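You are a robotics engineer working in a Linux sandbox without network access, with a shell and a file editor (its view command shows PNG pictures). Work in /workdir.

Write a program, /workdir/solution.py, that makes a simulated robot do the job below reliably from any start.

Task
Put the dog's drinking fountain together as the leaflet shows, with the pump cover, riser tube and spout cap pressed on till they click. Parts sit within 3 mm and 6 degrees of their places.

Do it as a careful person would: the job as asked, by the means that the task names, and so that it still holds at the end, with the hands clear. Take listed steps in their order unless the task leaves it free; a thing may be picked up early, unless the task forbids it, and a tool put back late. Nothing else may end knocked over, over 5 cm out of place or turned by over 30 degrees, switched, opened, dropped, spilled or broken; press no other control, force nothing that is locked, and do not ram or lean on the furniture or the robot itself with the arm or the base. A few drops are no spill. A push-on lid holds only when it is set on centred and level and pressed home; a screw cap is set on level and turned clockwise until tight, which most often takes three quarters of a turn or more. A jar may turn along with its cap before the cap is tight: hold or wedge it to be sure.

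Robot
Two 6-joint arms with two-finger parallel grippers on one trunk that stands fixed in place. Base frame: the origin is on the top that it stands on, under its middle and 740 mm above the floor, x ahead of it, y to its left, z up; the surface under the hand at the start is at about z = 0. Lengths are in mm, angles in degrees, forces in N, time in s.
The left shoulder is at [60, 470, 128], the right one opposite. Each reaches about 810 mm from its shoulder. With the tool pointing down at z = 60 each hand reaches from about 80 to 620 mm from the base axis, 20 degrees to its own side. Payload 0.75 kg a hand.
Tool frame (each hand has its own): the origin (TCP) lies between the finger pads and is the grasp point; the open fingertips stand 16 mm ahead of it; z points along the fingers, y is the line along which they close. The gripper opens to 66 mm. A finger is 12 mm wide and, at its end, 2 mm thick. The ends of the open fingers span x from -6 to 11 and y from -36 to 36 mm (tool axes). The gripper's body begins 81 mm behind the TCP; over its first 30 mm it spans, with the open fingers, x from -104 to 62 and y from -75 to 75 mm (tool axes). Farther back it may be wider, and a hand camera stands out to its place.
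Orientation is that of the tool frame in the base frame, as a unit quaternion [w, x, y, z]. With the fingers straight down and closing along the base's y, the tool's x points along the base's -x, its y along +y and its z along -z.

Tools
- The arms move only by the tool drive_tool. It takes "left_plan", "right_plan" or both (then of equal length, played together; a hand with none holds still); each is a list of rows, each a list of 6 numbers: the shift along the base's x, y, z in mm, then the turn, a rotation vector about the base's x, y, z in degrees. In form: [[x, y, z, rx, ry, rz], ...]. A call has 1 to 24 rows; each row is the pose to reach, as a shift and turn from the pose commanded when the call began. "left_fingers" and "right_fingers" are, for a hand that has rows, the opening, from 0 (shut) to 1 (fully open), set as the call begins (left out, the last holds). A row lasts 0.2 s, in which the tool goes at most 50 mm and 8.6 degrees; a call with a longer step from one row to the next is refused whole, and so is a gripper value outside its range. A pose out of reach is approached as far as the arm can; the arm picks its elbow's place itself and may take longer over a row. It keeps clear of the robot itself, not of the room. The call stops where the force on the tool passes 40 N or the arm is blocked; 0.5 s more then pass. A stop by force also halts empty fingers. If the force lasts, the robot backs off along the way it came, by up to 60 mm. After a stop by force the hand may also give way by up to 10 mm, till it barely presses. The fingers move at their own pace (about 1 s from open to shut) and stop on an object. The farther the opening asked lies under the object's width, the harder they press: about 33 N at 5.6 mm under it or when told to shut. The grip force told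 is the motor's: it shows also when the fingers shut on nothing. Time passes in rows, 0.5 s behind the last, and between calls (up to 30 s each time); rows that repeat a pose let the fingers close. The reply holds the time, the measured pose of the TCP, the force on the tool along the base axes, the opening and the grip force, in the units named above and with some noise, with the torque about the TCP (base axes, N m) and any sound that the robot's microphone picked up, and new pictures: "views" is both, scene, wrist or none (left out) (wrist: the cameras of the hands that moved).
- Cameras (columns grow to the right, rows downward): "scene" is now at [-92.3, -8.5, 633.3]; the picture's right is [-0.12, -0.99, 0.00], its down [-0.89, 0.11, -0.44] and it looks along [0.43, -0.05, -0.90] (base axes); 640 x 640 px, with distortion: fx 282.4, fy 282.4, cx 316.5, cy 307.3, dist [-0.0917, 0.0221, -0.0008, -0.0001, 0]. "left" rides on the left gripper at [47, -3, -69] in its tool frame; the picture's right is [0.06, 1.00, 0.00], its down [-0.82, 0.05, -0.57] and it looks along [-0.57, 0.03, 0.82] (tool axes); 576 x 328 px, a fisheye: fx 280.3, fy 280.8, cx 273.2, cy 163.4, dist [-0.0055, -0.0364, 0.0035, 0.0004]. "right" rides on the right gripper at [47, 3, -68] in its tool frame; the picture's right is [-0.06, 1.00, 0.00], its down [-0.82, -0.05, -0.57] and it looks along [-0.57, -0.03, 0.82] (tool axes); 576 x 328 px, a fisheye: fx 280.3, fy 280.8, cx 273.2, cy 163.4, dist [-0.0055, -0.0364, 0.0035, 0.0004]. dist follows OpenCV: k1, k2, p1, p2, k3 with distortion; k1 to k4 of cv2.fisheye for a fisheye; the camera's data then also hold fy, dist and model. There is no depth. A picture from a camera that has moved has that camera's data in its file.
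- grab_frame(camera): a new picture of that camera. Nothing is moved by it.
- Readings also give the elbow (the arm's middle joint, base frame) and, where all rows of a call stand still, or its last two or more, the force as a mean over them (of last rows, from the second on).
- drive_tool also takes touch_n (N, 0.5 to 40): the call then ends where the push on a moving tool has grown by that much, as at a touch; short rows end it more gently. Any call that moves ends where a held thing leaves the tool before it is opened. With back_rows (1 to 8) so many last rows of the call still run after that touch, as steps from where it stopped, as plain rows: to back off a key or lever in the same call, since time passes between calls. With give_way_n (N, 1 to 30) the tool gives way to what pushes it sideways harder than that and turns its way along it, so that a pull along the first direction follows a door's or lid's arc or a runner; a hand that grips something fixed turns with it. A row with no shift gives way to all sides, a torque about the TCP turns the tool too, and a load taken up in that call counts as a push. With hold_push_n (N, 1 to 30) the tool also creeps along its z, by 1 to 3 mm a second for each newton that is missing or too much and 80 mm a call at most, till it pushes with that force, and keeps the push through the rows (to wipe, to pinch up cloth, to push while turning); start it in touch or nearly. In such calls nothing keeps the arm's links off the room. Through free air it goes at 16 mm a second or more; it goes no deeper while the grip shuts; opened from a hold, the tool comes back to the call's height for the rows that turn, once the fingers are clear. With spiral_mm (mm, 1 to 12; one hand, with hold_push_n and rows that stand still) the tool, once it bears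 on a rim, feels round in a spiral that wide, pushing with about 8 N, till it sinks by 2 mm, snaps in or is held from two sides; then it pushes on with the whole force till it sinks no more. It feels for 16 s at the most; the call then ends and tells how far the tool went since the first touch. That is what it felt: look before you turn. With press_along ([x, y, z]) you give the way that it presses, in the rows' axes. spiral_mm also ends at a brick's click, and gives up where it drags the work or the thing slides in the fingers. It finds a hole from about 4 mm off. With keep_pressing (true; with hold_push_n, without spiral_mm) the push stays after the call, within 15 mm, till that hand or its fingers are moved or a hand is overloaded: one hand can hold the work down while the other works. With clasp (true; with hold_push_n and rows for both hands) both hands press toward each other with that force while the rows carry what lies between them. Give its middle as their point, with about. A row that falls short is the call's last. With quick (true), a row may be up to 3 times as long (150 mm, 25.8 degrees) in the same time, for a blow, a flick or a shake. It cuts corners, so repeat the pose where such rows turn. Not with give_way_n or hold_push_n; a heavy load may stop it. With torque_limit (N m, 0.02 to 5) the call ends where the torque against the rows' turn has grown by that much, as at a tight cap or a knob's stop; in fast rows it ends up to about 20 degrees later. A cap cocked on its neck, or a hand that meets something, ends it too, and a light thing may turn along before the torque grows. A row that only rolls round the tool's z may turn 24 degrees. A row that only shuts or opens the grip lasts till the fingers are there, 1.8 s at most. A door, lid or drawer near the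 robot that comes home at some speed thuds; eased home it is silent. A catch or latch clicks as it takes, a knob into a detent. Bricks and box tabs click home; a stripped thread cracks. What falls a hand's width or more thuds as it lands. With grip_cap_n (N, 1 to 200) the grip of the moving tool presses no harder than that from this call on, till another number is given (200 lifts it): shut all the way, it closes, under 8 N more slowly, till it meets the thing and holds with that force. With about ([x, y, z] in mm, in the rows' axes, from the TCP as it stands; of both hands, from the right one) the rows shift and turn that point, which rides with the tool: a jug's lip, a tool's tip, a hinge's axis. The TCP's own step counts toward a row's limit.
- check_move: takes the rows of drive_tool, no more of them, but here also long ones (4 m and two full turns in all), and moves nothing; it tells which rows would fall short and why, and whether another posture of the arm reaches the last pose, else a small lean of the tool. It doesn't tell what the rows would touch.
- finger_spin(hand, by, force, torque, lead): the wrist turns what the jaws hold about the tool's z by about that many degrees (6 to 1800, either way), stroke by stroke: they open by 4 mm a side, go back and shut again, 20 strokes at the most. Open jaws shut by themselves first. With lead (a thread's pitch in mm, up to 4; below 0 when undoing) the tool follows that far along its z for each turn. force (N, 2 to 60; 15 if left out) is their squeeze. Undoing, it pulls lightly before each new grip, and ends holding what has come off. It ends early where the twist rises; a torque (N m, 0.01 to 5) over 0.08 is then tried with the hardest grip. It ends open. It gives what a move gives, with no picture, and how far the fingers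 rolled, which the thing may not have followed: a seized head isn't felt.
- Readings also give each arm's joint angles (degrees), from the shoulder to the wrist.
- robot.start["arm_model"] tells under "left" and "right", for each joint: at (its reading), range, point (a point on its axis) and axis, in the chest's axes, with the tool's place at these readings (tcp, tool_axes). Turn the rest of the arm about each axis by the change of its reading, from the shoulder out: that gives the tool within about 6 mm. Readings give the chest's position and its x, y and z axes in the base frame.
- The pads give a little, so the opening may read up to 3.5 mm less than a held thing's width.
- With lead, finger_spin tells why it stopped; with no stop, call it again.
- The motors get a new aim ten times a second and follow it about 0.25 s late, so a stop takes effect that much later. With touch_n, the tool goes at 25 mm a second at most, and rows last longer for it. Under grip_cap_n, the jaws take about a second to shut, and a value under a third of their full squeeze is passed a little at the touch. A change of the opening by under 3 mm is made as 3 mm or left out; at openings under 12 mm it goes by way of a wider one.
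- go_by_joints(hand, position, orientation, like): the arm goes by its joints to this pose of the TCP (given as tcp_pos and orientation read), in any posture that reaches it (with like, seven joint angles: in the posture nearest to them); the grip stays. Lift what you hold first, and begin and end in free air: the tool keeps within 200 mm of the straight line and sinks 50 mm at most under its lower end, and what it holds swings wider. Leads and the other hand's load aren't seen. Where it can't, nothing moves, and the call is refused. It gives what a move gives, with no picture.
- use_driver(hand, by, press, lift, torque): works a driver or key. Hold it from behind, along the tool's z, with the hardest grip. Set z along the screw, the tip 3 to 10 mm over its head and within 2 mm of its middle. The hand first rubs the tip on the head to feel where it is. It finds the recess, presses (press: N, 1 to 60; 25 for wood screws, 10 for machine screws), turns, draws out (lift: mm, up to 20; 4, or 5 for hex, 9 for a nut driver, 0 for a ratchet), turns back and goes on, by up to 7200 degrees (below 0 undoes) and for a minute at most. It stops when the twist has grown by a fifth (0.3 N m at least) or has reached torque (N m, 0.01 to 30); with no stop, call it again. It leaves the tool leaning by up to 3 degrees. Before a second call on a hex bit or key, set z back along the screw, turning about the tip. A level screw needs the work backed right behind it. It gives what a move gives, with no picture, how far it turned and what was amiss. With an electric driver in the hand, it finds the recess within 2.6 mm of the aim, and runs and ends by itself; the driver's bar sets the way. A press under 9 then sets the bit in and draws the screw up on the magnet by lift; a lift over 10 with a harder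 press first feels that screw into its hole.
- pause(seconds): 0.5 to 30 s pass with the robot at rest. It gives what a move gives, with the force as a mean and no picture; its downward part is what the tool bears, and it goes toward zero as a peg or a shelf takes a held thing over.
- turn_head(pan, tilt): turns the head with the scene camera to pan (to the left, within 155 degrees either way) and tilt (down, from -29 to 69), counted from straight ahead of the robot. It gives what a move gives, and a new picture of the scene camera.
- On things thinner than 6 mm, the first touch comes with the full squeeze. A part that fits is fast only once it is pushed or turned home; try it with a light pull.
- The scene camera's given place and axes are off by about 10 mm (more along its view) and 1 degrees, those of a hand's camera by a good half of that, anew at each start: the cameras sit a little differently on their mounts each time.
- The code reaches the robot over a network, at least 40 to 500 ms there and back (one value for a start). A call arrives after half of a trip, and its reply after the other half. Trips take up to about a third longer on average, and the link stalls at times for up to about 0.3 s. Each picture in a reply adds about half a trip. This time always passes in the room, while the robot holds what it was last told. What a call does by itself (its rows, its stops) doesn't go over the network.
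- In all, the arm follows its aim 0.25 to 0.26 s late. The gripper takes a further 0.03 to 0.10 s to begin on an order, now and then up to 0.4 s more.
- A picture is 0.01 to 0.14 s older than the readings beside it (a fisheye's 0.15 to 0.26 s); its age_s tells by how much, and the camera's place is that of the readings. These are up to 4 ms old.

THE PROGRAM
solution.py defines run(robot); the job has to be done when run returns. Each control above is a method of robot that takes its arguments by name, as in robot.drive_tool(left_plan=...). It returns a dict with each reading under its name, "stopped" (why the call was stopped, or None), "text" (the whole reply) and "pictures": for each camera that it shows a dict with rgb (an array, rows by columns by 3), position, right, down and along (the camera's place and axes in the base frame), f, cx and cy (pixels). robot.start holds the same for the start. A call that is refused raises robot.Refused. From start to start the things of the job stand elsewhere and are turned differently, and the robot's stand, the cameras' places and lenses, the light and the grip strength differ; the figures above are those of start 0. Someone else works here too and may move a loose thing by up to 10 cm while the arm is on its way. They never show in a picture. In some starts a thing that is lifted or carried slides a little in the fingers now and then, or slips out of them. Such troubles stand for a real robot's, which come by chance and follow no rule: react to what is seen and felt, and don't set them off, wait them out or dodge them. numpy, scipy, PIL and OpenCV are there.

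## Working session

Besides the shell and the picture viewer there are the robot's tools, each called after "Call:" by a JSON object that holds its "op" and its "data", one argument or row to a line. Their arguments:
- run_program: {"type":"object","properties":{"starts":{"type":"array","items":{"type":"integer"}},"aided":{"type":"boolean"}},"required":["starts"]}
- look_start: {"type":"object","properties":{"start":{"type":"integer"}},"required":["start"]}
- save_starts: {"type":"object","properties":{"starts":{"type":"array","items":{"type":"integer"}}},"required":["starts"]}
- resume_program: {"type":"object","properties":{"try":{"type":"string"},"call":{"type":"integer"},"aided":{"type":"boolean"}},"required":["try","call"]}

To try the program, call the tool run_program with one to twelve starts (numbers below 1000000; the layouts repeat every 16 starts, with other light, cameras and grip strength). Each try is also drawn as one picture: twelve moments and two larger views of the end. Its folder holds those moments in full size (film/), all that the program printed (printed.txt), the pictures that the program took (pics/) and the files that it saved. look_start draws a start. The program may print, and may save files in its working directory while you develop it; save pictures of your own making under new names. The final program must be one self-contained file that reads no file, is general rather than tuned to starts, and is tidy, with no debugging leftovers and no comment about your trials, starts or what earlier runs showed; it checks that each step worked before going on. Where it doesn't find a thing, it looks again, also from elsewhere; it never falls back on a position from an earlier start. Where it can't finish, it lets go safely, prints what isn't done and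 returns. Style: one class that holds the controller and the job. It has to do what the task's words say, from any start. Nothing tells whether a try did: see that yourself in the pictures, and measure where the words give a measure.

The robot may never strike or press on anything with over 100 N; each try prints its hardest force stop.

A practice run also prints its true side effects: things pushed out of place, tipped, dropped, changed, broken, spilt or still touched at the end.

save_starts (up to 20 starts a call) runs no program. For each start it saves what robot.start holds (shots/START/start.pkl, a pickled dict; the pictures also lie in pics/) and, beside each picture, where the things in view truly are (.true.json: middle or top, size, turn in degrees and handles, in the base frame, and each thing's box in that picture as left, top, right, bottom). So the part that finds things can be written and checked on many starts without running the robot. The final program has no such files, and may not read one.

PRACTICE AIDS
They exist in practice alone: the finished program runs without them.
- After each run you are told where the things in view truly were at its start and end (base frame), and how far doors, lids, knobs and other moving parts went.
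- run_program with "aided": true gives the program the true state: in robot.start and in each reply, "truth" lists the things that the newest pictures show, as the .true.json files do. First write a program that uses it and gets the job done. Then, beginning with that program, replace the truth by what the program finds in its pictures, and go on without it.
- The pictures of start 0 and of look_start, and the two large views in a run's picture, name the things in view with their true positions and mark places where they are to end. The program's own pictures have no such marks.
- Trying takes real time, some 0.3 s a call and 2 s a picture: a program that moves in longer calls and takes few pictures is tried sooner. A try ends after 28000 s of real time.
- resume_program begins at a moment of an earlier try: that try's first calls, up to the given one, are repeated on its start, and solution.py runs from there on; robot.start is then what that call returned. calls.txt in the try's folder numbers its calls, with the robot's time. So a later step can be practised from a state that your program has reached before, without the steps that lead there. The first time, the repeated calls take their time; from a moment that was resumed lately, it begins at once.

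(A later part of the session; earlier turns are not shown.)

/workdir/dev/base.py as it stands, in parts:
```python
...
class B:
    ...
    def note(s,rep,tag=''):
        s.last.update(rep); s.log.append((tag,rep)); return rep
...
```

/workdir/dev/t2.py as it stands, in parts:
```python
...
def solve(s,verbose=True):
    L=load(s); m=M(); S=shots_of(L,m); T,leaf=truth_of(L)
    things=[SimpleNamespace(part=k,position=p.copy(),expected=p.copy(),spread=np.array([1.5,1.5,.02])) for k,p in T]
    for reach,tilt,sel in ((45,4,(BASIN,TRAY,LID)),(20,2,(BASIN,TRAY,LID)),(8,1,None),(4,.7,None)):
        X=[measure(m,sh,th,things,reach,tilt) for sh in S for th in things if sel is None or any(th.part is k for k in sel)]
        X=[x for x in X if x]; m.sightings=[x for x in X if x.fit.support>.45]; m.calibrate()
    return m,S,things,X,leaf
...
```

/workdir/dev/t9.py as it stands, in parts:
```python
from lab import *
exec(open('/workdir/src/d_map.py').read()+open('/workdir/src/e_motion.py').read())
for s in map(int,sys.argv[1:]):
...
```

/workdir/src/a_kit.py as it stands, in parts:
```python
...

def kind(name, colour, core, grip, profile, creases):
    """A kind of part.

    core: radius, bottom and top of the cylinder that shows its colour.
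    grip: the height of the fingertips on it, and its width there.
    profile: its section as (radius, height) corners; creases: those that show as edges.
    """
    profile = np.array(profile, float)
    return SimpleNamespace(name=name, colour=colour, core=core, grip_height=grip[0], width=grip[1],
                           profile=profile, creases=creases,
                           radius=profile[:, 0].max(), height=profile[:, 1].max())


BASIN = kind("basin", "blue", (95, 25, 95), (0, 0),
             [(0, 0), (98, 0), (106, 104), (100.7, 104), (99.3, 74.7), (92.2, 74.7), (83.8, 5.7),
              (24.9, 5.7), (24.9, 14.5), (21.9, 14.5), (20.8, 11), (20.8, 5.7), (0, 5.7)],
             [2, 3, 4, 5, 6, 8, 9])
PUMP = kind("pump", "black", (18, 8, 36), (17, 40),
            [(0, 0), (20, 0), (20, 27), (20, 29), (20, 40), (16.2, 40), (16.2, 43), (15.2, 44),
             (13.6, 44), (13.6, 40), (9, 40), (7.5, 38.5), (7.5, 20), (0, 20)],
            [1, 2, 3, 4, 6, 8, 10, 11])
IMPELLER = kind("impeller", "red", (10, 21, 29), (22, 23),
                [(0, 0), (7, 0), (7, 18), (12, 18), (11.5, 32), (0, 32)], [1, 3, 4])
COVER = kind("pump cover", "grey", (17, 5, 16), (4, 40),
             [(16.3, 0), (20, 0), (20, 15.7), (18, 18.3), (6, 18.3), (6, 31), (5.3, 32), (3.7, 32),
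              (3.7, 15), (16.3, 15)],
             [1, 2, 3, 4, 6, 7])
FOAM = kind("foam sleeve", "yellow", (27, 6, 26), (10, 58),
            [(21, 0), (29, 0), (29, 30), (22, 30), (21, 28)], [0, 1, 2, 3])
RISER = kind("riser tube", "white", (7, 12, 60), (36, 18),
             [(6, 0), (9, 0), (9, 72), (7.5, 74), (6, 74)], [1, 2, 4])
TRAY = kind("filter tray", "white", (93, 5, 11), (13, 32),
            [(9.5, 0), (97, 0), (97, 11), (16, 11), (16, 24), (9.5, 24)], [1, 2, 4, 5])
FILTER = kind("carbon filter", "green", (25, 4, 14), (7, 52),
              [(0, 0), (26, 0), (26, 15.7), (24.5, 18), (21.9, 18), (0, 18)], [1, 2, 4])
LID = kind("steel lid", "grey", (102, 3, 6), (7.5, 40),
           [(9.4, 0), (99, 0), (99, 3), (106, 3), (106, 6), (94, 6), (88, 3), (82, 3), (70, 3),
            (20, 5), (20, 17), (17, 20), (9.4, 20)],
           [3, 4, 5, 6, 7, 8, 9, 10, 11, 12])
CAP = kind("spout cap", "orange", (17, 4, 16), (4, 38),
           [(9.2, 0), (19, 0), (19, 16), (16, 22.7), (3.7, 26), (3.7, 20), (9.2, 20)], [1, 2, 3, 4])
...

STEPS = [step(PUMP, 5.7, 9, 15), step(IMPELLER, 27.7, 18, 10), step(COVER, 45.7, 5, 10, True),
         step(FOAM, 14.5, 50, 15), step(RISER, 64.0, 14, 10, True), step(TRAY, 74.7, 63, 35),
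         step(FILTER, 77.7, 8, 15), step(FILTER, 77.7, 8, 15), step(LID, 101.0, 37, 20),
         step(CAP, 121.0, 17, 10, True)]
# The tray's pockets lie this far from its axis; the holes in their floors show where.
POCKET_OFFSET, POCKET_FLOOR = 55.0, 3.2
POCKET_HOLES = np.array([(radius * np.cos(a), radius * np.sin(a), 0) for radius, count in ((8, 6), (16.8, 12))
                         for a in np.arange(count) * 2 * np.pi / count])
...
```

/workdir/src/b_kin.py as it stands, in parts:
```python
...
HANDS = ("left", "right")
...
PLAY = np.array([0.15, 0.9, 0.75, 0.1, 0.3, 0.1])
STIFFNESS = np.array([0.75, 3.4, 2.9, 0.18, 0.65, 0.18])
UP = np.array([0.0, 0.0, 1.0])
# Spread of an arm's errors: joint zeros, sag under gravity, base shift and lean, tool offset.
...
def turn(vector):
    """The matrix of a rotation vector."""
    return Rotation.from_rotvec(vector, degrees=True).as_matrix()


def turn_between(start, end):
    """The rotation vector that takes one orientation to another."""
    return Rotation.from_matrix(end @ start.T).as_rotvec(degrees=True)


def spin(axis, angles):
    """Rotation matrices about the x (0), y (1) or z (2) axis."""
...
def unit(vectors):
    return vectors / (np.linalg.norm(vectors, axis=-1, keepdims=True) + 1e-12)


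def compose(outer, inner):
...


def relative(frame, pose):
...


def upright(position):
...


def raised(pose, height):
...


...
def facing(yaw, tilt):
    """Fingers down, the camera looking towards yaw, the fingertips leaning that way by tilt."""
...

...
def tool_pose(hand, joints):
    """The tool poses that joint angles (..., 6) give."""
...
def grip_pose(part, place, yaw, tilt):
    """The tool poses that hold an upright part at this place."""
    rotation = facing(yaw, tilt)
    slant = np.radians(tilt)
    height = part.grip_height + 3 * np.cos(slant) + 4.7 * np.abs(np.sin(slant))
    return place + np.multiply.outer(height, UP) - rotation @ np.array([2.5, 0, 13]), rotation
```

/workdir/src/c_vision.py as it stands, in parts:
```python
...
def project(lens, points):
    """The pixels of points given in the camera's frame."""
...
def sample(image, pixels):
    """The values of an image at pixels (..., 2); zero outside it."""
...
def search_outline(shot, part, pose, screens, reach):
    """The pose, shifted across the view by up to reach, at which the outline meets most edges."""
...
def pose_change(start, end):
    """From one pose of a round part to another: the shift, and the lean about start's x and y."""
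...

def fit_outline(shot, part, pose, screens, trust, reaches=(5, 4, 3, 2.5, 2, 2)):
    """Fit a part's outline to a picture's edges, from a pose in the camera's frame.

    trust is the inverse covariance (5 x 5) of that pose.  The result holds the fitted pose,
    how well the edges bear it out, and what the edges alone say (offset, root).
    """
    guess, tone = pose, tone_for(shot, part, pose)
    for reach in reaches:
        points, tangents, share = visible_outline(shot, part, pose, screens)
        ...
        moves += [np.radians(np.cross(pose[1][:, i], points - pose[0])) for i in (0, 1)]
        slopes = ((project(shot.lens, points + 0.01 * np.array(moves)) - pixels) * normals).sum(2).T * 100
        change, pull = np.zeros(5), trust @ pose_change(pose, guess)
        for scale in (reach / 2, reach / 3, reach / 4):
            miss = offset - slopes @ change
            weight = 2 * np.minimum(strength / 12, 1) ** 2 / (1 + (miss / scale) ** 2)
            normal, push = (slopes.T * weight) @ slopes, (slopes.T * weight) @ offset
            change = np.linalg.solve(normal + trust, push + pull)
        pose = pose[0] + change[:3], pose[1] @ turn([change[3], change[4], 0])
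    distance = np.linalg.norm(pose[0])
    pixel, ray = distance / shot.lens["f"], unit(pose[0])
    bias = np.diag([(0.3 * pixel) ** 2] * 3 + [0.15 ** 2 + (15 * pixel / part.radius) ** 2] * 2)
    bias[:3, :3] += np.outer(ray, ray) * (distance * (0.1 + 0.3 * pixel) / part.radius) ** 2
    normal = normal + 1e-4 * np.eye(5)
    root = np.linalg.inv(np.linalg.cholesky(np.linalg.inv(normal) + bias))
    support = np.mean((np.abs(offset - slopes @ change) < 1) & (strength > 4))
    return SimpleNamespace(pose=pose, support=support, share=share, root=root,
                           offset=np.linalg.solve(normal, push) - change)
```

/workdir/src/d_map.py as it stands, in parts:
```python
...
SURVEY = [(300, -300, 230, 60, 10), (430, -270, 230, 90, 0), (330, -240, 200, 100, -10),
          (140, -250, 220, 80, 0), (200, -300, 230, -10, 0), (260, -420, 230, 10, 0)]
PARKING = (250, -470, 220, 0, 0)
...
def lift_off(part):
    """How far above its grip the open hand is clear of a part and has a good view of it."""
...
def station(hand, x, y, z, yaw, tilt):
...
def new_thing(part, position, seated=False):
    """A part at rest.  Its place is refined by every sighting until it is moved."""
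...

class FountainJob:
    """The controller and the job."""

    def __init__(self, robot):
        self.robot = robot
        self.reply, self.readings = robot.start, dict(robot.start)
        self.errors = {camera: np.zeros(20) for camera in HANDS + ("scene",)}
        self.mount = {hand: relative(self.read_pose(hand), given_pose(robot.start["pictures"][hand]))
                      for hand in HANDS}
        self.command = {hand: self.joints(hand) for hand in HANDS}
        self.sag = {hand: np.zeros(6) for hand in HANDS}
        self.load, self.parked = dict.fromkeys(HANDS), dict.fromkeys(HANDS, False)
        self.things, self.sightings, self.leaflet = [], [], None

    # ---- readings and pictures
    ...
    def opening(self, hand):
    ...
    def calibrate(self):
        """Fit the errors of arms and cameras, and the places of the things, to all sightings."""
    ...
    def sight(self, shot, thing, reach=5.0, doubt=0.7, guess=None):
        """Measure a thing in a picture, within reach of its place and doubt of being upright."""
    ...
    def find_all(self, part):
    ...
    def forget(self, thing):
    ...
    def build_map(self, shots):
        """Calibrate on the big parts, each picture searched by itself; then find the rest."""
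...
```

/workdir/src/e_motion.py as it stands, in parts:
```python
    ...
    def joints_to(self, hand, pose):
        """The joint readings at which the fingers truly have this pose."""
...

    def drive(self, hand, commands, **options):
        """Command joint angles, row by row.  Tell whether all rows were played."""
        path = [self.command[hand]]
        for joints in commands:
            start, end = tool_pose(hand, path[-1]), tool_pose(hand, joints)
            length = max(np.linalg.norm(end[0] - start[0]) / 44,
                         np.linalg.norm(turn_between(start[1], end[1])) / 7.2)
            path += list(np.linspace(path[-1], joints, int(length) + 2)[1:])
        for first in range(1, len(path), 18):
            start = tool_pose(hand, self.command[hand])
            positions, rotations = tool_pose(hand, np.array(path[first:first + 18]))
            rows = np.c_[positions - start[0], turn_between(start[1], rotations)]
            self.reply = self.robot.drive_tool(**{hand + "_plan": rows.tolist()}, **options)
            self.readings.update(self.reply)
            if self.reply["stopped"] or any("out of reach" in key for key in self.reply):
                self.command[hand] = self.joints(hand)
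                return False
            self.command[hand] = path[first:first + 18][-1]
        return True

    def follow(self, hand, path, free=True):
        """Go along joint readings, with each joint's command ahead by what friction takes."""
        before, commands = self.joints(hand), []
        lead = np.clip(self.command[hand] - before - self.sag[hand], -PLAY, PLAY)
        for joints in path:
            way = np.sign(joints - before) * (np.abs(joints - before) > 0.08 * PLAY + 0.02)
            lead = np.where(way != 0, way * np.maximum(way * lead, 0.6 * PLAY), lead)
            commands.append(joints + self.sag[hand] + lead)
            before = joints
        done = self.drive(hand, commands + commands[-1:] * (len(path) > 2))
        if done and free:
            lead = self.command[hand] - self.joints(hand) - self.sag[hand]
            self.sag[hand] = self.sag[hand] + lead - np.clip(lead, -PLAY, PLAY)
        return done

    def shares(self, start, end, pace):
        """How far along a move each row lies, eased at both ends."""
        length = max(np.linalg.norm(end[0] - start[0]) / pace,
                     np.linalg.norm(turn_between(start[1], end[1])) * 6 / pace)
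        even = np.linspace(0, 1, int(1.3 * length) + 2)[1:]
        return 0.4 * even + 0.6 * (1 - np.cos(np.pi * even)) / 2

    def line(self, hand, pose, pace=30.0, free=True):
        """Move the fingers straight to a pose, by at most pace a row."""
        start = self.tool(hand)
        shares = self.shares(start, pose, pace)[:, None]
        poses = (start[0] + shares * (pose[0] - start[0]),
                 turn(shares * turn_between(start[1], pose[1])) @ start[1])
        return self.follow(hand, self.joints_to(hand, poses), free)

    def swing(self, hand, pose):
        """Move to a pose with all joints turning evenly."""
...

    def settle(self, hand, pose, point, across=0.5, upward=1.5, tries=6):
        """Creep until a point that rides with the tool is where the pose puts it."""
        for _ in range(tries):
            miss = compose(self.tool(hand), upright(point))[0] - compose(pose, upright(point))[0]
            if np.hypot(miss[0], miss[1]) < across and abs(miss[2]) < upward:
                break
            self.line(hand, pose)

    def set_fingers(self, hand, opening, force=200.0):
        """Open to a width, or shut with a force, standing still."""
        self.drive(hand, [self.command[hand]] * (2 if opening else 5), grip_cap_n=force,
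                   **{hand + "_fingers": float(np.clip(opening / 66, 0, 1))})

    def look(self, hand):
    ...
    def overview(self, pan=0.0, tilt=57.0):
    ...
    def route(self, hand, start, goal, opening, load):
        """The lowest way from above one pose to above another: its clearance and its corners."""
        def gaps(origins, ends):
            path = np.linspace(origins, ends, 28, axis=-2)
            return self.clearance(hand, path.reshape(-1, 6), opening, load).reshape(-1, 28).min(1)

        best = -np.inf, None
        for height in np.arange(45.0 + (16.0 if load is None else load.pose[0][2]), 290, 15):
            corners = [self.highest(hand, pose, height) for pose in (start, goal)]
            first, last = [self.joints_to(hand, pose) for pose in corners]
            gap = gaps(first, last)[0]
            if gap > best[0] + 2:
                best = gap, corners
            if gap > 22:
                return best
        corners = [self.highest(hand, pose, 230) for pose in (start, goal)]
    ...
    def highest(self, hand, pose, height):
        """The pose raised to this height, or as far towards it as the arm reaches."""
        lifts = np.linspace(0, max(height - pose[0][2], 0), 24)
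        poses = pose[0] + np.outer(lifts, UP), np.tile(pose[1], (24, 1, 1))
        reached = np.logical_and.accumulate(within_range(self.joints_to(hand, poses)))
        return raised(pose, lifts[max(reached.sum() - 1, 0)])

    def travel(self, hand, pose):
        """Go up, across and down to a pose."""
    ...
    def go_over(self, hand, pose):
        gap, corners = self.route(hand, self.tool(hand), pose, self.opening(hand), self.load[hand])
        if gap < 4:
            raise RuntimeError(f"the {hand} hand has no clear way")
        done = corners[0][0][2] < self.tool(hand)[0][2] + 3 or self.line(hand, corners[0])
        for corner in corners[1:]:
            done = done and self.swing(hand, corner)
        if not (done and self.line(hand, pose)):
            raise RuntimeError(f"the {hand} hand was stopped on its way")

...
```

View /workdir/pics/a.png

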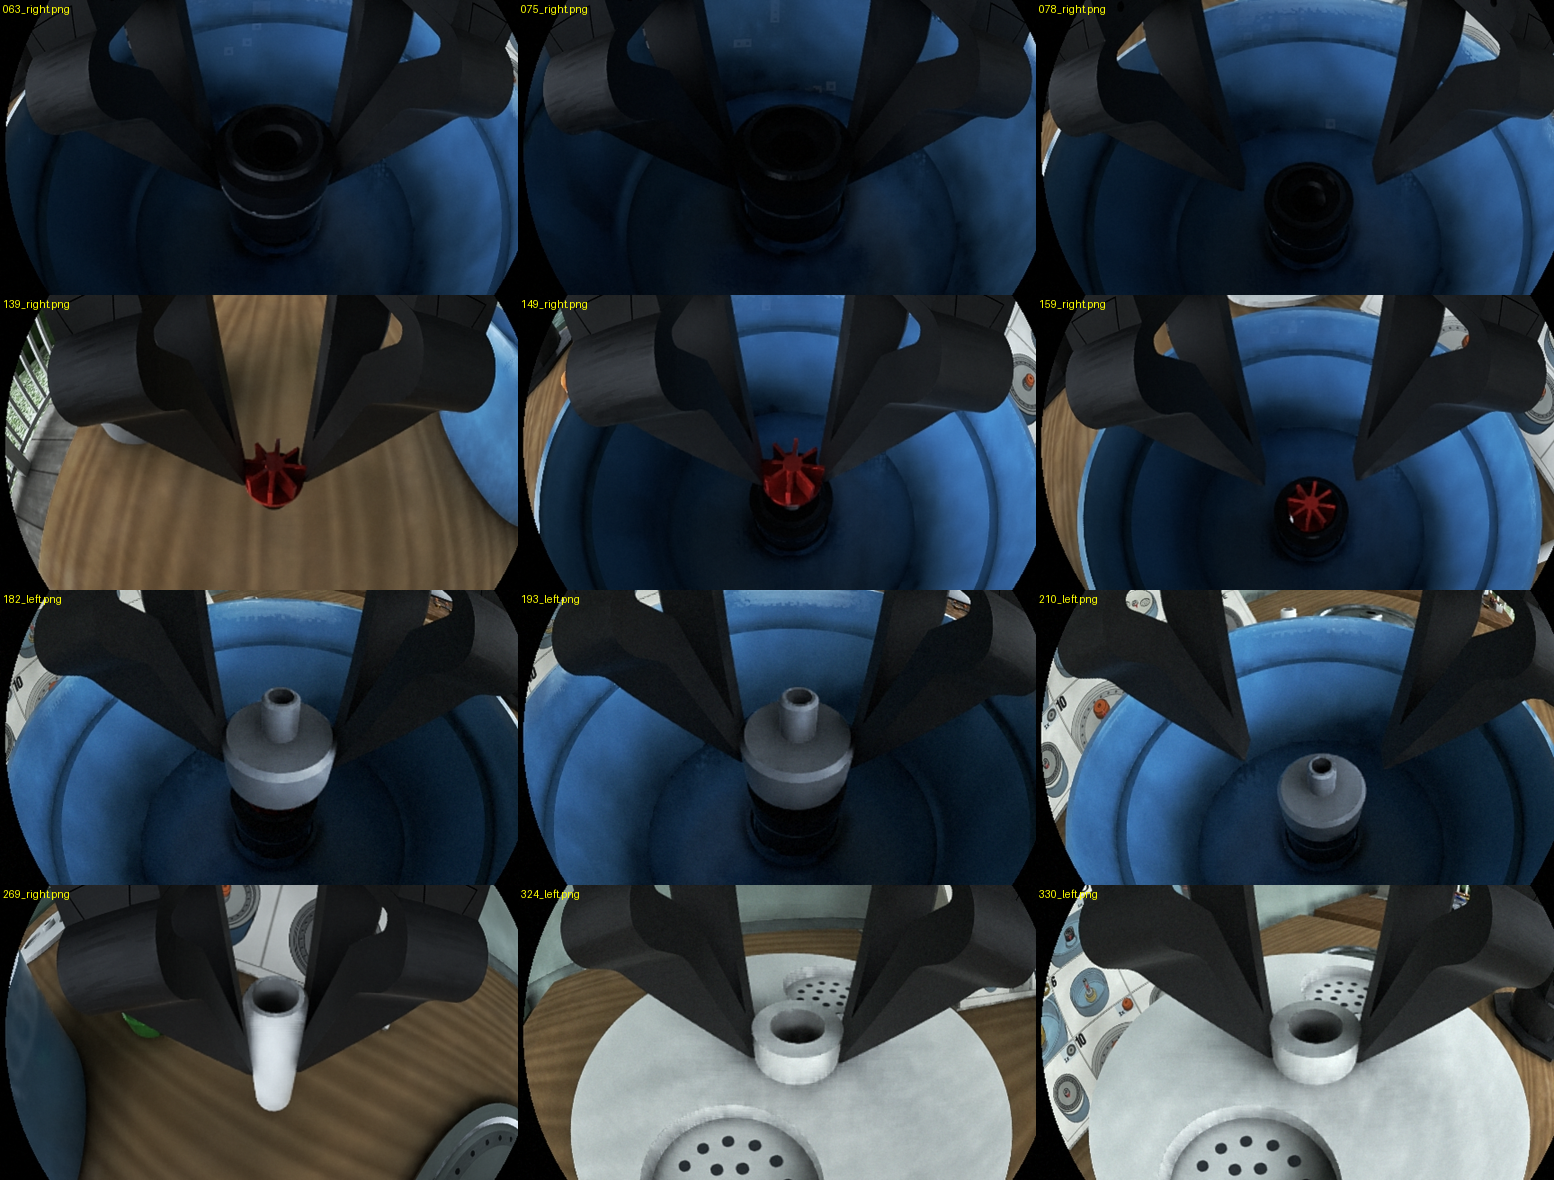

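```bash
cd /workdir && python3 - <<'EOF'
import pickle
s,C=pickle.load(open('/workdir/runs/010_start8/log.pkl','rb'))
for t in C[250][2]['truth']:
    if t['name'] in('foam sleeve','riser tube'): print(t)
import re
e=open('src/e_motion.py').read()
a=e.index('    def drive('); b=e.index('    def shares(')
e=e[:a]+'''    def drive(self, hand, commands, **options):
        """Command joint angles, row by row.  Tell whether all rows were played."""
        path = [self.command[hand]]
        for joints in commands:
            start, end = tool_pose(hand, path[-1]), tool_pose(hand, joints)
            length = max(np.linalg.norm(end[0] - start[0]) / 44,
                         np.linalg.norm(turn_between(start[1], end[1])) / 7.2)
            path += list(np.linspace(path[-1], joints, int(length) + 2)[1:])
        for first in range(1, len(path), 18):
            start = tool_pose(hand, self.command[hand])
            positions, rotations = tool_pose(hand, np.array(path[first:first + 18]))
            rows = np.c_[positions - start[0], turn_between(start[1], rotations)]
            self.reply = self.robot.drive_tool(**{hand + "_plan": rows.tolist()}, **options)
            self.readings.update(self.reply)
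            self.clicked |= any(sound in str(self.reply.get("heard")) for sound in ("snap", "click"))
            if self.reply["stopped"] or any("out of reach" in key for key in self.reply):
                self.command[hand] = self.joints(hand)
                return False
            self.command[hand] = path[first:first + 18][-1]
        return True

    def lead(self, hand):
        """How far each joint's command is ahead of it, as far as friction can explain that."""
        return np.clip(self.command[hand] - self.joints(hand), -PLAY, PLAY)

    def follow(self, hand, path):
        """Go along joint readings in free air, each command ahead by what friction takes."""
        before, lead, commands = self.joints(hand), self.lead(hand), []
        for joints in path:
            way = np.sign(joints - before) * (np.abs(joints - before) > 0.08 * PLAY + 0.02)
            lead = np.where(way != 0, way * np.maximum(way * lead, 0.6 * PLAY), lead)
            commands.append(joints + lead)
            before = joints
        done = self.drive(hand, commands + commands[-1:])
        self.command[hand] = self.joints(hand) + self.lead(hand)
        return done

'''+e[b:]
e=e.replace("def line(self, hand, pose, pace=30.0, free=True):","def line(self, hand, pose, pace=30.0):").replace("self.joints_to(hand, poses), free)","self.joints_to(hand, poses))")
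a=e.index('    def settle('); b=e.index('    def set_fingers(')
e=e[:a]+'''    def miss(self, hand, pose, point):
        """How far a point that rides with the tool lies from where a pose puts it."""
        return compose(self.tool(hand), upright(point))[0] - compose(pose, upright(point))[0]

    def descend(self, hand, pose, point, height, slack=0.0):
        """Creep down until a point that rides with the tool is this high above a pose.

        Every step goes down, so that friction keeps each joint on one side of its play, and
        steers back what the point is off sideways by more than slack.  Tell whether it got there.
        """
        lowest, stalled = np.inf, 0.0
        while True:
            tool, miss = self.tool(hand), self.miss(hand, pose, point)
            push = self.readings[hand + "_force"][2]
            self.note("step", hand, miss, push, stalled)
            if miss[2] < height + 0.5:
                return True
            if miss[2] < lowest - 1:
                lowest, stalled = miss[2], 0.0
            if push > 16 or stalled > (6 if push > 7 else 15):
                return False
            drop = np.clip(0.4 * (miss[2] - height), 1.2, 4.0)
            aside = np.hypot(miss[0], miss[1])
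            shift = np.r_[-miss[:2] * np.clip(0.7 * (aside - slack), 0, 2.5) / (aside + 1e-6), -drop]
            rotation = turn(0.25 * turn_between(tool[1], pose[1])) @ tool[1]
            position = tool[0] + shift + (tool[1] - rotation) @ point
            change = self.joints_to(hand, (position, rotation)) - self.joints_to(hand, tool)
            if not self.drive(hand, [self.command[hand] + change]):
                return False
            stalled += drop

    def relax(self, hand):
        """Stop pushing on whatever the hand has met."""
        self.drive(hand, [self.joints(hand)] * 2)

'''+e[b:]
e=e.replace('''    def set_fingers(self, hand, opening, force=200.0):
        """Open to a width, or shut with a force, standing still."""
        self.drive(hand, [self.command[hand]] * (2 if opening else 5), grip_cap_n=force,
                   **{hand + "_fingers": float(np.clip(opening / 66, 0, 1))})
''','''    def set_fingers(self, hand, opening):
        self.drive(hand, [self.command[hand]] * 4, **{hand + "_fingers": min(opening / 66, 1.0)})
''')
e=e.replace("np.arange(45.0 + (16.0","np.arange(85.0 + (16.0").replace("RuntimeError","Mishap")
open('src/e_motion.py','w').write(e)
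d=open('src/d_map.py').read()
d=d.replace("        self.sag = {hand: np.zeros(6) for hand in HANDS}\n","").replace("self.things, self.sightings, self.leaflet = [], [], None","self.things, self.sightings, self.leaflet = [], [], None\n        self.pockets, self.clicked = None, False")
d=d.replace("class FountainJob:",'''class Mishap(Exception):
    """Something did not go as planned."""


class FountainJob:''')
open('src/d_map.py','w').write(d)
k=open('src/a_kit.py').read()
k=k.replace("def kind(name, colour, core, grip, profile, creases):","def kind(name, colour, core, grip, profile, creases, rough=0.1, squeeze=0.0):")
k=k.replace('''creases: those that show as edges.
''','''creases: those that show as edges.
    rough: how far its radius may look off.  squeeze: the opening to ask for when gripping it.
''').replace("profile=profile, creases=creases,","profile=profile, creases=creases, rough=rough, squeeze=squeeze,")
k=k.replace("(11.5, 32), (0, 32)], [1, 3, 4])","(11.5, 32), (0, 32)], [1, 3, 4], rough=0.8)").replace("(21, 28)], [0, 1, 2, 3])","(21, 28)], [0, 1, 2, 3], rough=0.6, squeeze=56.0)")
a=k.index("STEPS = ["); b=k.index("# The tray's pockets")
k=k[:a]+'''STEPS = [step(PUMP, 6.7, 9, 15), step(IMPELLER, 28.7, 18, 10), step(COVER, 46.7, 4, 10, True),
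         step(FOAM, 16.0, 49, 15), step(RISER, 65.0, 14, 10, True), step(TRAY, 75.0, 64, 35),
         step(FILTER, 78.0, 8, 15), step(FILTER, 78.0, 8, 15), step(LID, 100.3, 39, 20),
         step(CAP, 120.5, 18.5, 10, True)]
'''+k[b:]
open('src/a_kit.py','w').write(k)
c=open('src/c_vision.py').read()
c=c.replace("distance * (0.1 + 0.3 * pixel) / part.radius","distance * (part.rough + 0.3 * pixel) / part.radius")
c=c.replace("[(0.3 * pixel) ** 2] * 3 + [0.15 ** 2 + (15 * pixel / part.radius) ** 2] * 2","[(0.3 * pixel) ** 2 + (part.rough / 3) ** 2] * 3\n                   + [0.15 ** 2 + (15 * (pixel + 2 * part.rough) / part.radius) ** 2] * 2")
open('src/c_vision.py','w').write(c)
EOF
cat > src/f_job.py <<'EOF'

    # ---- handling a part

    def observe(self, shot, thing, reach=5.0):
        """Measure a thing in a new picture and refine the map by it.  Tell whether it is there."""
        seen = self.sight(shot, thing, reach)
        self.note("observe", thing, seen)
        if seen is None:
            return False
        self.sightings.append(seen)
        self.calibrate()
        return True

    def measure_load(self, hand, shot):
        """Measure how the held part sits in the fingers: as it was gripped, unless it has slid."""
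        load, mount = self.load[hand], self.mount[hand]
        screens, axes = self.screens(shot, load), np.eye(5)
        axes[:3, :3] = mount[1]
        firm, loose = [axes.T @ np.diag(np.array(spread) ** -2.0) @ axes
                       for spread in ([0.6, 0.3, 1.0, 0.5, 0.7], [2.5, 0.5, 5.0, 1.0, 5.0])]
        start = search_outline(shot, load.part, relative(mount, load.pose), screens, 4.0)
        fit = fit_outline(shot, load.part, start, screens, loose, (6, 5, 4, 3, 2.5, 2, 2))
        if fit is None or fit.support < 0.4:
            self.note("load lost", fit and fit.support)
            return False
        gripped = relative(mount, load.gripped)
        miss, weight = pose_change(gripped, fit.pose) + fit.offset, fit.root.T @ fit.root
        for trust in (firm, loose):
            change = np.linalg.solve(weight + trust, weight @ miss)
            if change @ trust @ miss < 20:
                break
        load.pose = compose(mount, changed(gripped, change))
        self.note("load", fit, change @ trust @ miss, trust is loose, relative(load.gripped, load.pose))
        return True

    def pick(self, thing, plan):
        hand, part = plan.hand, thing.part

        def grip():
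            return grip_pose(part, thing.position, plan.pick_yaw, plan.tilt)

        self.set_fingers(hand, part.width + 24)
        self.travel(hand, raised(grip(), lift_off(part)))
        if not self.observe(self.look(hand), thing):
            raise Mishap(f"the {part.name} is not where it was")
        self.line(hand, raised(grip(), lift_off(part) - 10), 12)
        self.descend(hand, grip(), FINGERTIPS, 10)
        if not self.observe(self.look(hand), thing):
            raise Mishap(f"the {part.name} is not between the fingers")
        self.descend(hand, grip(), FINGERTIPS, 0.3)
        self.set_fingers(hand, part.squeeze)
        tool = self.tool(hand)
        position, rotation = relative(tool, (thing.position, spin(2, plan.pick_yaw)))
        self.note("grip", position - relative(grip(), upright(thing.position))[0], self.opening(hand))
        pose = position * [1, 0, 1], rotation
        self.load[hand] = SimpleNamespace(part=part, pose=pose, gripped=pose)
        self.forget(thing)
        self.line(hand, raised(tool, 25), 10)
        self.measure_load(hand, self.look(hand))

    def holding_pose(self, hand, place, plan):
        """The tool pose that stands the held part upright at a place."""
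        position, rotation = self.load[hand].pose
        tool = facing(plan.put_yaw, plan.tilt)
        axis = tool @ rotation[:, 2]
        tool = turn(unit(np.cross(axis, UP)) * np.degrees(np.arccos(np.clip(axis[2], -1, 1)))) @ tool
        return place - tool @ position, tool

    def load_place(self, hand):
        return compose(self.tool(hand), self.load[hand].pose)[0]

    def press(self, hand, point):
        """Push a point that rides with the tool straight down, harder and harder, until it clicks."""
        joints, start = self.joints(hand), self.tool(hand)
        places = compose(tool_pose(hand, joints + np.vstack([np.zeros(6), np.eye(6)]) * 0.01), upright(point))[0]
        levers = np.degrees(places[1:, 2] - places[0, 2]) / 10
        for force in np.arange(6.0, 40, 2):
            if self.clicked or not self.drive(hand, [joints - force * levers / STIFFNESS] * 2):
                break
            miss = self.miss(hand, start, point)
            self.note("press", force, miss, turn_between(start[1], self.tool(hand)[1]))
            if self.readings[hand + "_force"][2] > 35 or miss[2] < -8:
                break
        self.relax(hand)

    def release(self, hand):
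        part = self.load[hand].part
        self.set_fingers(hand, part.width + 14)
        self.load[hand] = None
        self.line(hand, raised(self.tool(hand), lift_off(part)), 15)

    def put_down(self, plan):
        hand, load = plan.hand, self.load[plan.hand]
        self.travel(hand, raised(self.holding_pose(hand, plan.target, plan), 25))
        self.measure_load(hand, self.look(hand))
        self.descend(hand, self.holding_pose(hand, plan.target, plan), load.pose[0], -2, 2.0)
        self.relax(hand)
        thing = new_thing(load.part, self.load_place(hand) * [1, 1, 0])
        self.release(hand)
        self.things.append(thing)
        self.observe(self.look(hand), thing)

    def seat_of(self, step):
        basin = self.find_all(BASIN)[0]
        seat = basin.position + step.seat * UP
        if step.part is FILTER:
            tray = self.find_all(TRAY)[0]
            pocket = self.pockets[sum(thing.seated for thing in self.find_all(FILTER))]
            return np.r_[tray.position[:2] + pocket, step.seat]
        return seat

    def find_pockets(self, shot, tray):
        eye, yaws = self.eye(shot), np.arange(0, 180, 0.25)
        holes = POCKET_HOLES + [POCKET_OFFSET, 0, POCKET_FLOOR]
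        holes = np.vstack([holes, holes * [-1, 1, 1]])
        ring = np.array([(0, 0, 0), (3.8, 0, 0), (-3.8, 0, 0), (0, 3.8, 0), (0, -3.8, 0)])
        points = tray.position + (holes + ring[:, None])[:, None] @ spin(2, yaws).swapaxes(1, 2)
        pixels = project(shot.lens, (points - eye[0]) @ eye[1])
        values, shown = sample(shot.tone[..., 1].copy(), pixels), sample(shot.open, pixels).min(0)
        merit = (np.clip(values[1:].min(0) - values[0], 0, 40) * shown).sum(1)
        direction = spin(2, yaws[merit.argmax()])[:2, 0] * POCKET_OFFSET
        self.note("pockets", yaws[merit.argmax()], merit.max(), np.median(merit))
        self.pockets = [direction, -direction]

    def insert(self, step, plan):
        hand, part, load = plan.hand, step.part, self.load[plan.hand]

        def seated():
            return self.holding_pose(hand, self.seat_of(step), plan)

        self.travel(hand, raised(seated(), step.depth + 32))
        shot = self.look(hand)
        self.measure_load(hand, shot)
        for thing in self.things:
            if thing.seated or thing.part is BASIN:
                self.observe(shot, thing)
        self.line(hand, raised(seated(), step.depth + 22), 10)
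        self.note("begin", hand, step)
        self.descend(hand, seated(), load.pose[0], step.depth + 1.5)
        self.note("aimed", hand, step)
        self.clicked = False
        self.descend(hand, seated(), load.pose[0], -3, 0.7)
        self.note("down", hand, step)
        if step.clicks:
            self.press(hand, load.pose[0])
        else:
            self.relax(hand)
        self.measure_load(hand, self.look(hand))
        self.note("rests", hand, step)
        thing = new_thing(part, self.seat_of(step), seated=True)
        self.release(hand)
        self.things.append(thing)
        shot = self.look(hand)
        self.observe(shot, self.find_all(BASIN)[0])
        self.observe(shot, thing)
        self.note("placed", thing)
        if part is TRAY:
            self.find_pockets(shot, thing)

    def survey(self):
        shots = [self.shot(hand, self.robot.start) for hand in HANDS]
        for hand in HANDS:
            for numbers in SURVEY:
                self.swing(hand, station(hand, *numbers))
                shots.append(self.look(hand))
            self.swing(hand, station(hand, *PARKING))
            self.parked[hand] = True
        self.build_map(shots + [self.overview()])

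    def fit_part(self, step):
        while True:
            thing = [t for t in self.find_all(step.part) if not t.seated][0]
            plan = self.plan(thing, step, self.seat_of(step))
            self.note("plan", step.part.name, plan)
            self.pick(thing, plan)
            if not plan.relay:
                break
            self.put_down(plan)
        self.insert(step, plan)

    def run(self):
        if not self.things:
            self.survey()
        for step in STEPS[sum(thing.seated for thing in self.things):]:
            self.note("state")
            self.fit_part(step)
        for hand in HANDS:
            self.travel(hand, station(hand, *PARKING))


def run(robot):
    FountainJob(robot).run()
EOF
python3 - <<'EOF'
c=open('/workdir/src/c_vision.py').read()
c=c.replace('''def fit_outline(''','''def changed(pose, change):
    """The pose of a round part after such a change."""
    return pose[0] + change[:3], pose[1] @ turn([change[3], change[4], 0])


def fit_outline(''').replace("pose = pose[0] + change[:3], pose[1] @ turn([change[3], change[4], 0])\n    distance","pose = changed(pose, change)\n    distance")
open('/workdir/src/c_vision.py','w').write(c)
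b=open('/workdir/src/b_kin.py').read()
b=b.replace("UP = np.array([0.0, 0.0, 1.0])","UP, FINGERTIPS = np.array([0.0, 0.0, 1.0]), np.array([2.5, 0.0, 13.0])").replace("rotation @ np.array([2.5, 0, 13])","rotation @ FINGERTIPS")
open('/workdir/src/b_kin.py','w').write(b)
EOF
cat > src/z_dev.py <<'EOF'


# ======================================================================= development only
import pickle, traceback, time as _time, os as _os
np.set_printoptions(suppress=True, precision=1, linewidth=220)
_LOG = open("mylog.txt", "a")
_CALLS, _STEPS, _PAIRS, _RESUME = [], [], [], None
_PARTS = {p.name: p for p in (BASIN, PUMP, IMPELLER, COVER, FOAM, RISER, TRAY, FILTER, LID, CAP)}
_TRUE = dict(zip(_PARTS, ('fountain basin', 'fountain pump', 'pump impeller', 'pump cover', 'foam sleeve', 'riser tube', 'filter tray', 'carbon filter', 'steel lid', 'spout cap')))
_NOW = {}


class _P(pickle.Pickler):
    def persistent_id(s, o): return o.name if isinstance(o, SimpleNamespace) and hasattr(o, "profile") else None


class _U(pickle.Unpickler):
    def persistent_load(s, n): return _PARTS[n]


def _say(*a):
    print(f"[{len(_CALLS)}]", *[round(float(x), 2) if isinstance(x, (float, np.floating)) else x for x in a], file=_LOG, flush=True)


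class _Recorder:
    def __init__(s, robot):
        s._r, s.start, s.Refused = robot, robot.start, robot.Refused

    def __getattr__(s, name):
        def call(**kw):
            r = getattr(s._r, name)(**kw)
            _CALLS.append((name, kw, r))
            odd = {k: str(v)[:110] for k, v in r.items() if not k.startswith(("left_", "right_", "chest", "head ", "left joints", "right joints", "stops so")) and k not in ("text", "time_s", "truth", "pictures") and v}
            if odd: _say("  !!", name, odd)
            for n in {t["name"] for t in r.get("truth") or []}:
                _NOW[n] = [np.r_[t["centre"][:2], t["foot_top_z"][0], t["tilt"]] for t in r["truth"] if t["name"] == n]
            return r
        return call


def _truth(job, part, near):
    """Truth and estimate, both from the basin's axis."""
    if _TRUE[part.name] not in _NOW or "fountain basin" not in _NOW: return np.full(4, np.nan)
    mine = near - job.find_all(BASIN)[0].position
    return min((t - np.r_[_NOW["fountain basin"][0][:2], 0, 0] for t in _NOW[_TRUE[part.name]]), key=lambda t: np.linalg.norm(t[:3] - mine))


def _note(self, tag, *a):
    if tag == "state":
        n = len(_CALLS) + (_RESUME[1] if _RESUME else 0)
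        _P(open(f"state_{n}.pkl", "wb")).dump({k: v for k, v in self.__dict__.items() if k != "robot"}); _say("state", n); return
    if tag == "step":
        _STEPS.append((len(_CALLS), *a)); load = self.load[a[0]]
        if load:
            mid = compose(compose(self.tool(a[0]), load.pose), upright(UP * load.part.height / 2))[0]; mid[2] = self.load_place(a[0])[2]
            _PAIRS.append(_truth(self, load.part, mid)[:3] - (mid - self.find_all(BASIN)[0].position))
        return
    if tag == "begin": _PAIRS.clear(); return
    if tag in ("aimed", "down", "rests"):
        hand, step = a; seat = self.seat_of(step); t = _truth(self, step.part, self.load_place(hand)); t[:3] -= seat - self.find_all(BASIN)[0].position
        a = (self.load_place(hand) - seat, "true", t, "Fz", self.readings[hand + "_force"][2]) + (("true-est", np.mean(_PAIRS, 0)) if tag == "aimed" and _PAIRS else ())
    if tag == "placed":
        t = _truth(self, a[0].part, a[0].position); t[:3] -= a[0].expected - self.find_all(BASIN)[0].position
        a = (a[0].part.name, a[0].position - a[0].expected, "true", t)
    if tag == "observe":
        _STEPS.append((len(_CALLS), "observe", a[0].part.name, a[0].seated, a[1] and (a[1].fit.support, a[1].fit.share, a[1].position - a[0].position)))
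        if a[1] is None or np.linalg.norm(a[1].position - a[0].position) < 2.5: return
        a = (a[0].part.name, a[1].fit.support, a[1].position - a[0].position)
    if tag == "load": a = ("sup", a[0].support, "chi", a[1], "SLID" if a[2] else "", a[3][0], np.degrees(a[3][1][:2, 2]))
    if tag == "plan": a = (a[0], a[1].hand, "tilt", a[1].tilt, "yaws", round(a[1].pick_yaw), round(a[1].put_yaw), "cost", a[1].cost, f"relay {a[1].target}" if a[1].relay else "")
    if tag == "press": a += tuple(self.readings[h + "_force"] for h in HANDS if not self.parked[h])
    _say(tag, *a)


FountainJob.note = _note


def run(robot):
    rec = _Recorder(robot); t0 = _time.process_time()
    if _RESUME:
        job = FountainJob.__new__(FountainJob); job.__dict__.update(_U(open(f"/workdir/runs/{_RESUME[0]}/state_{_RESUME[1]}.pkl", "rb")).load()); job.robot = rec
    else:
        job = FountainJob(rec)
    try:
        job.run()
    except Exception:
        traceback.print_exc(file=_LOG); print(traceback.format_exc()[-300:])
    _say("cpu", _time.process_time() - t0, "time", job.readings["time_s"])
    pickle.dump((dict(robot.start), _CALLS), open("log.pkl", "wb")); pickle.dump(_STEPS, open("steps.pkl", "wb"))
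EOF
cat dev/build.sh; dev/build.sh; python3 -c "import solution"; rm -f mylog.txt
```

```text
{'name': 'foam sleeve', 'centre': [329.0, -42.0, 64.0], 'size': [58.0, 58.0, 30.0], 'yaw': -141.0, 'tilt': 26, 'foot_top_z': [34.0, 93.0]}
{'name': 'riser tube', 'centre': [333.0, -43.0, 118.0], 'size': [18.0, 18.0, 74.0], 'yaw': -52.0, 'tilt': 26, 'foot_top_z': [79.0, 156.0]}
#!/bin/bash
cd /workdir/src; cat [a-f]_*.py > ../solution.py
[ "$1" = final ] || cat z_dev.py $1 >> ../solution.py
cd ..; python3 -c "import ast;ast.parse(open('solution.py').read())" && wc -l solution.py
1340 solution.py
```

Call:
{"op": "run_program", "data": {
  "starts": [8],
  "aided": true
}}

```text
start 8: the program ran to its end; ended at 861 s after 682 calls; force stops 0; side effects: none; picture: runs/012_start8/film.png
truly, at the start (base frame, mm): fountain basin middle [335.0, -40.0, 52.0], turned -90.0 degrees; fountain pump middle [328.0, -199.0, 22.0], turned 79.0 degrees; pump impeller middle [245.0, 166.0, 16.0], turned 176.0 degrees; foam sleeve middle [449.0, 120.0, 15.0], turned -157.0 degrees; filter tray middle [531.0, 312.0, 12.0], turned -36.0 degrees; carbon filter middle [499.0, -100.0, 9.0], turned 38.0 degrees; carbon filter middle [167.0, 41.0, 9.0], turned 89.0 degrees; steel lid middle [446.0, -419.0, 10.0], turned 106.0 degrees; pump cover middle [344.0, 122.0, 16.0], turned -5.0 degrees; riser tube middle [478.0, -216.0, 37.0], turned -85.0 degrees; spout cap middle [188.0, 254.0, 13.0], turned -40.0 degrees; leaflet middle [661.0, -56.0, 133.0], turned -90.0 degrees
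truly, at the end (base frame, mm): fountain basin middle [335.0, -40.0, 52.0], turned -90.0 degrees; steel lid middle [334.0, -41.0, 110.0], turned 176.0 degrees; riser tube middle [335.0, -41.0, 102.0], turned -58.0 degrees; spout cap middle [335.0, -40.0, 141.0], turned -79.0 degrees
```

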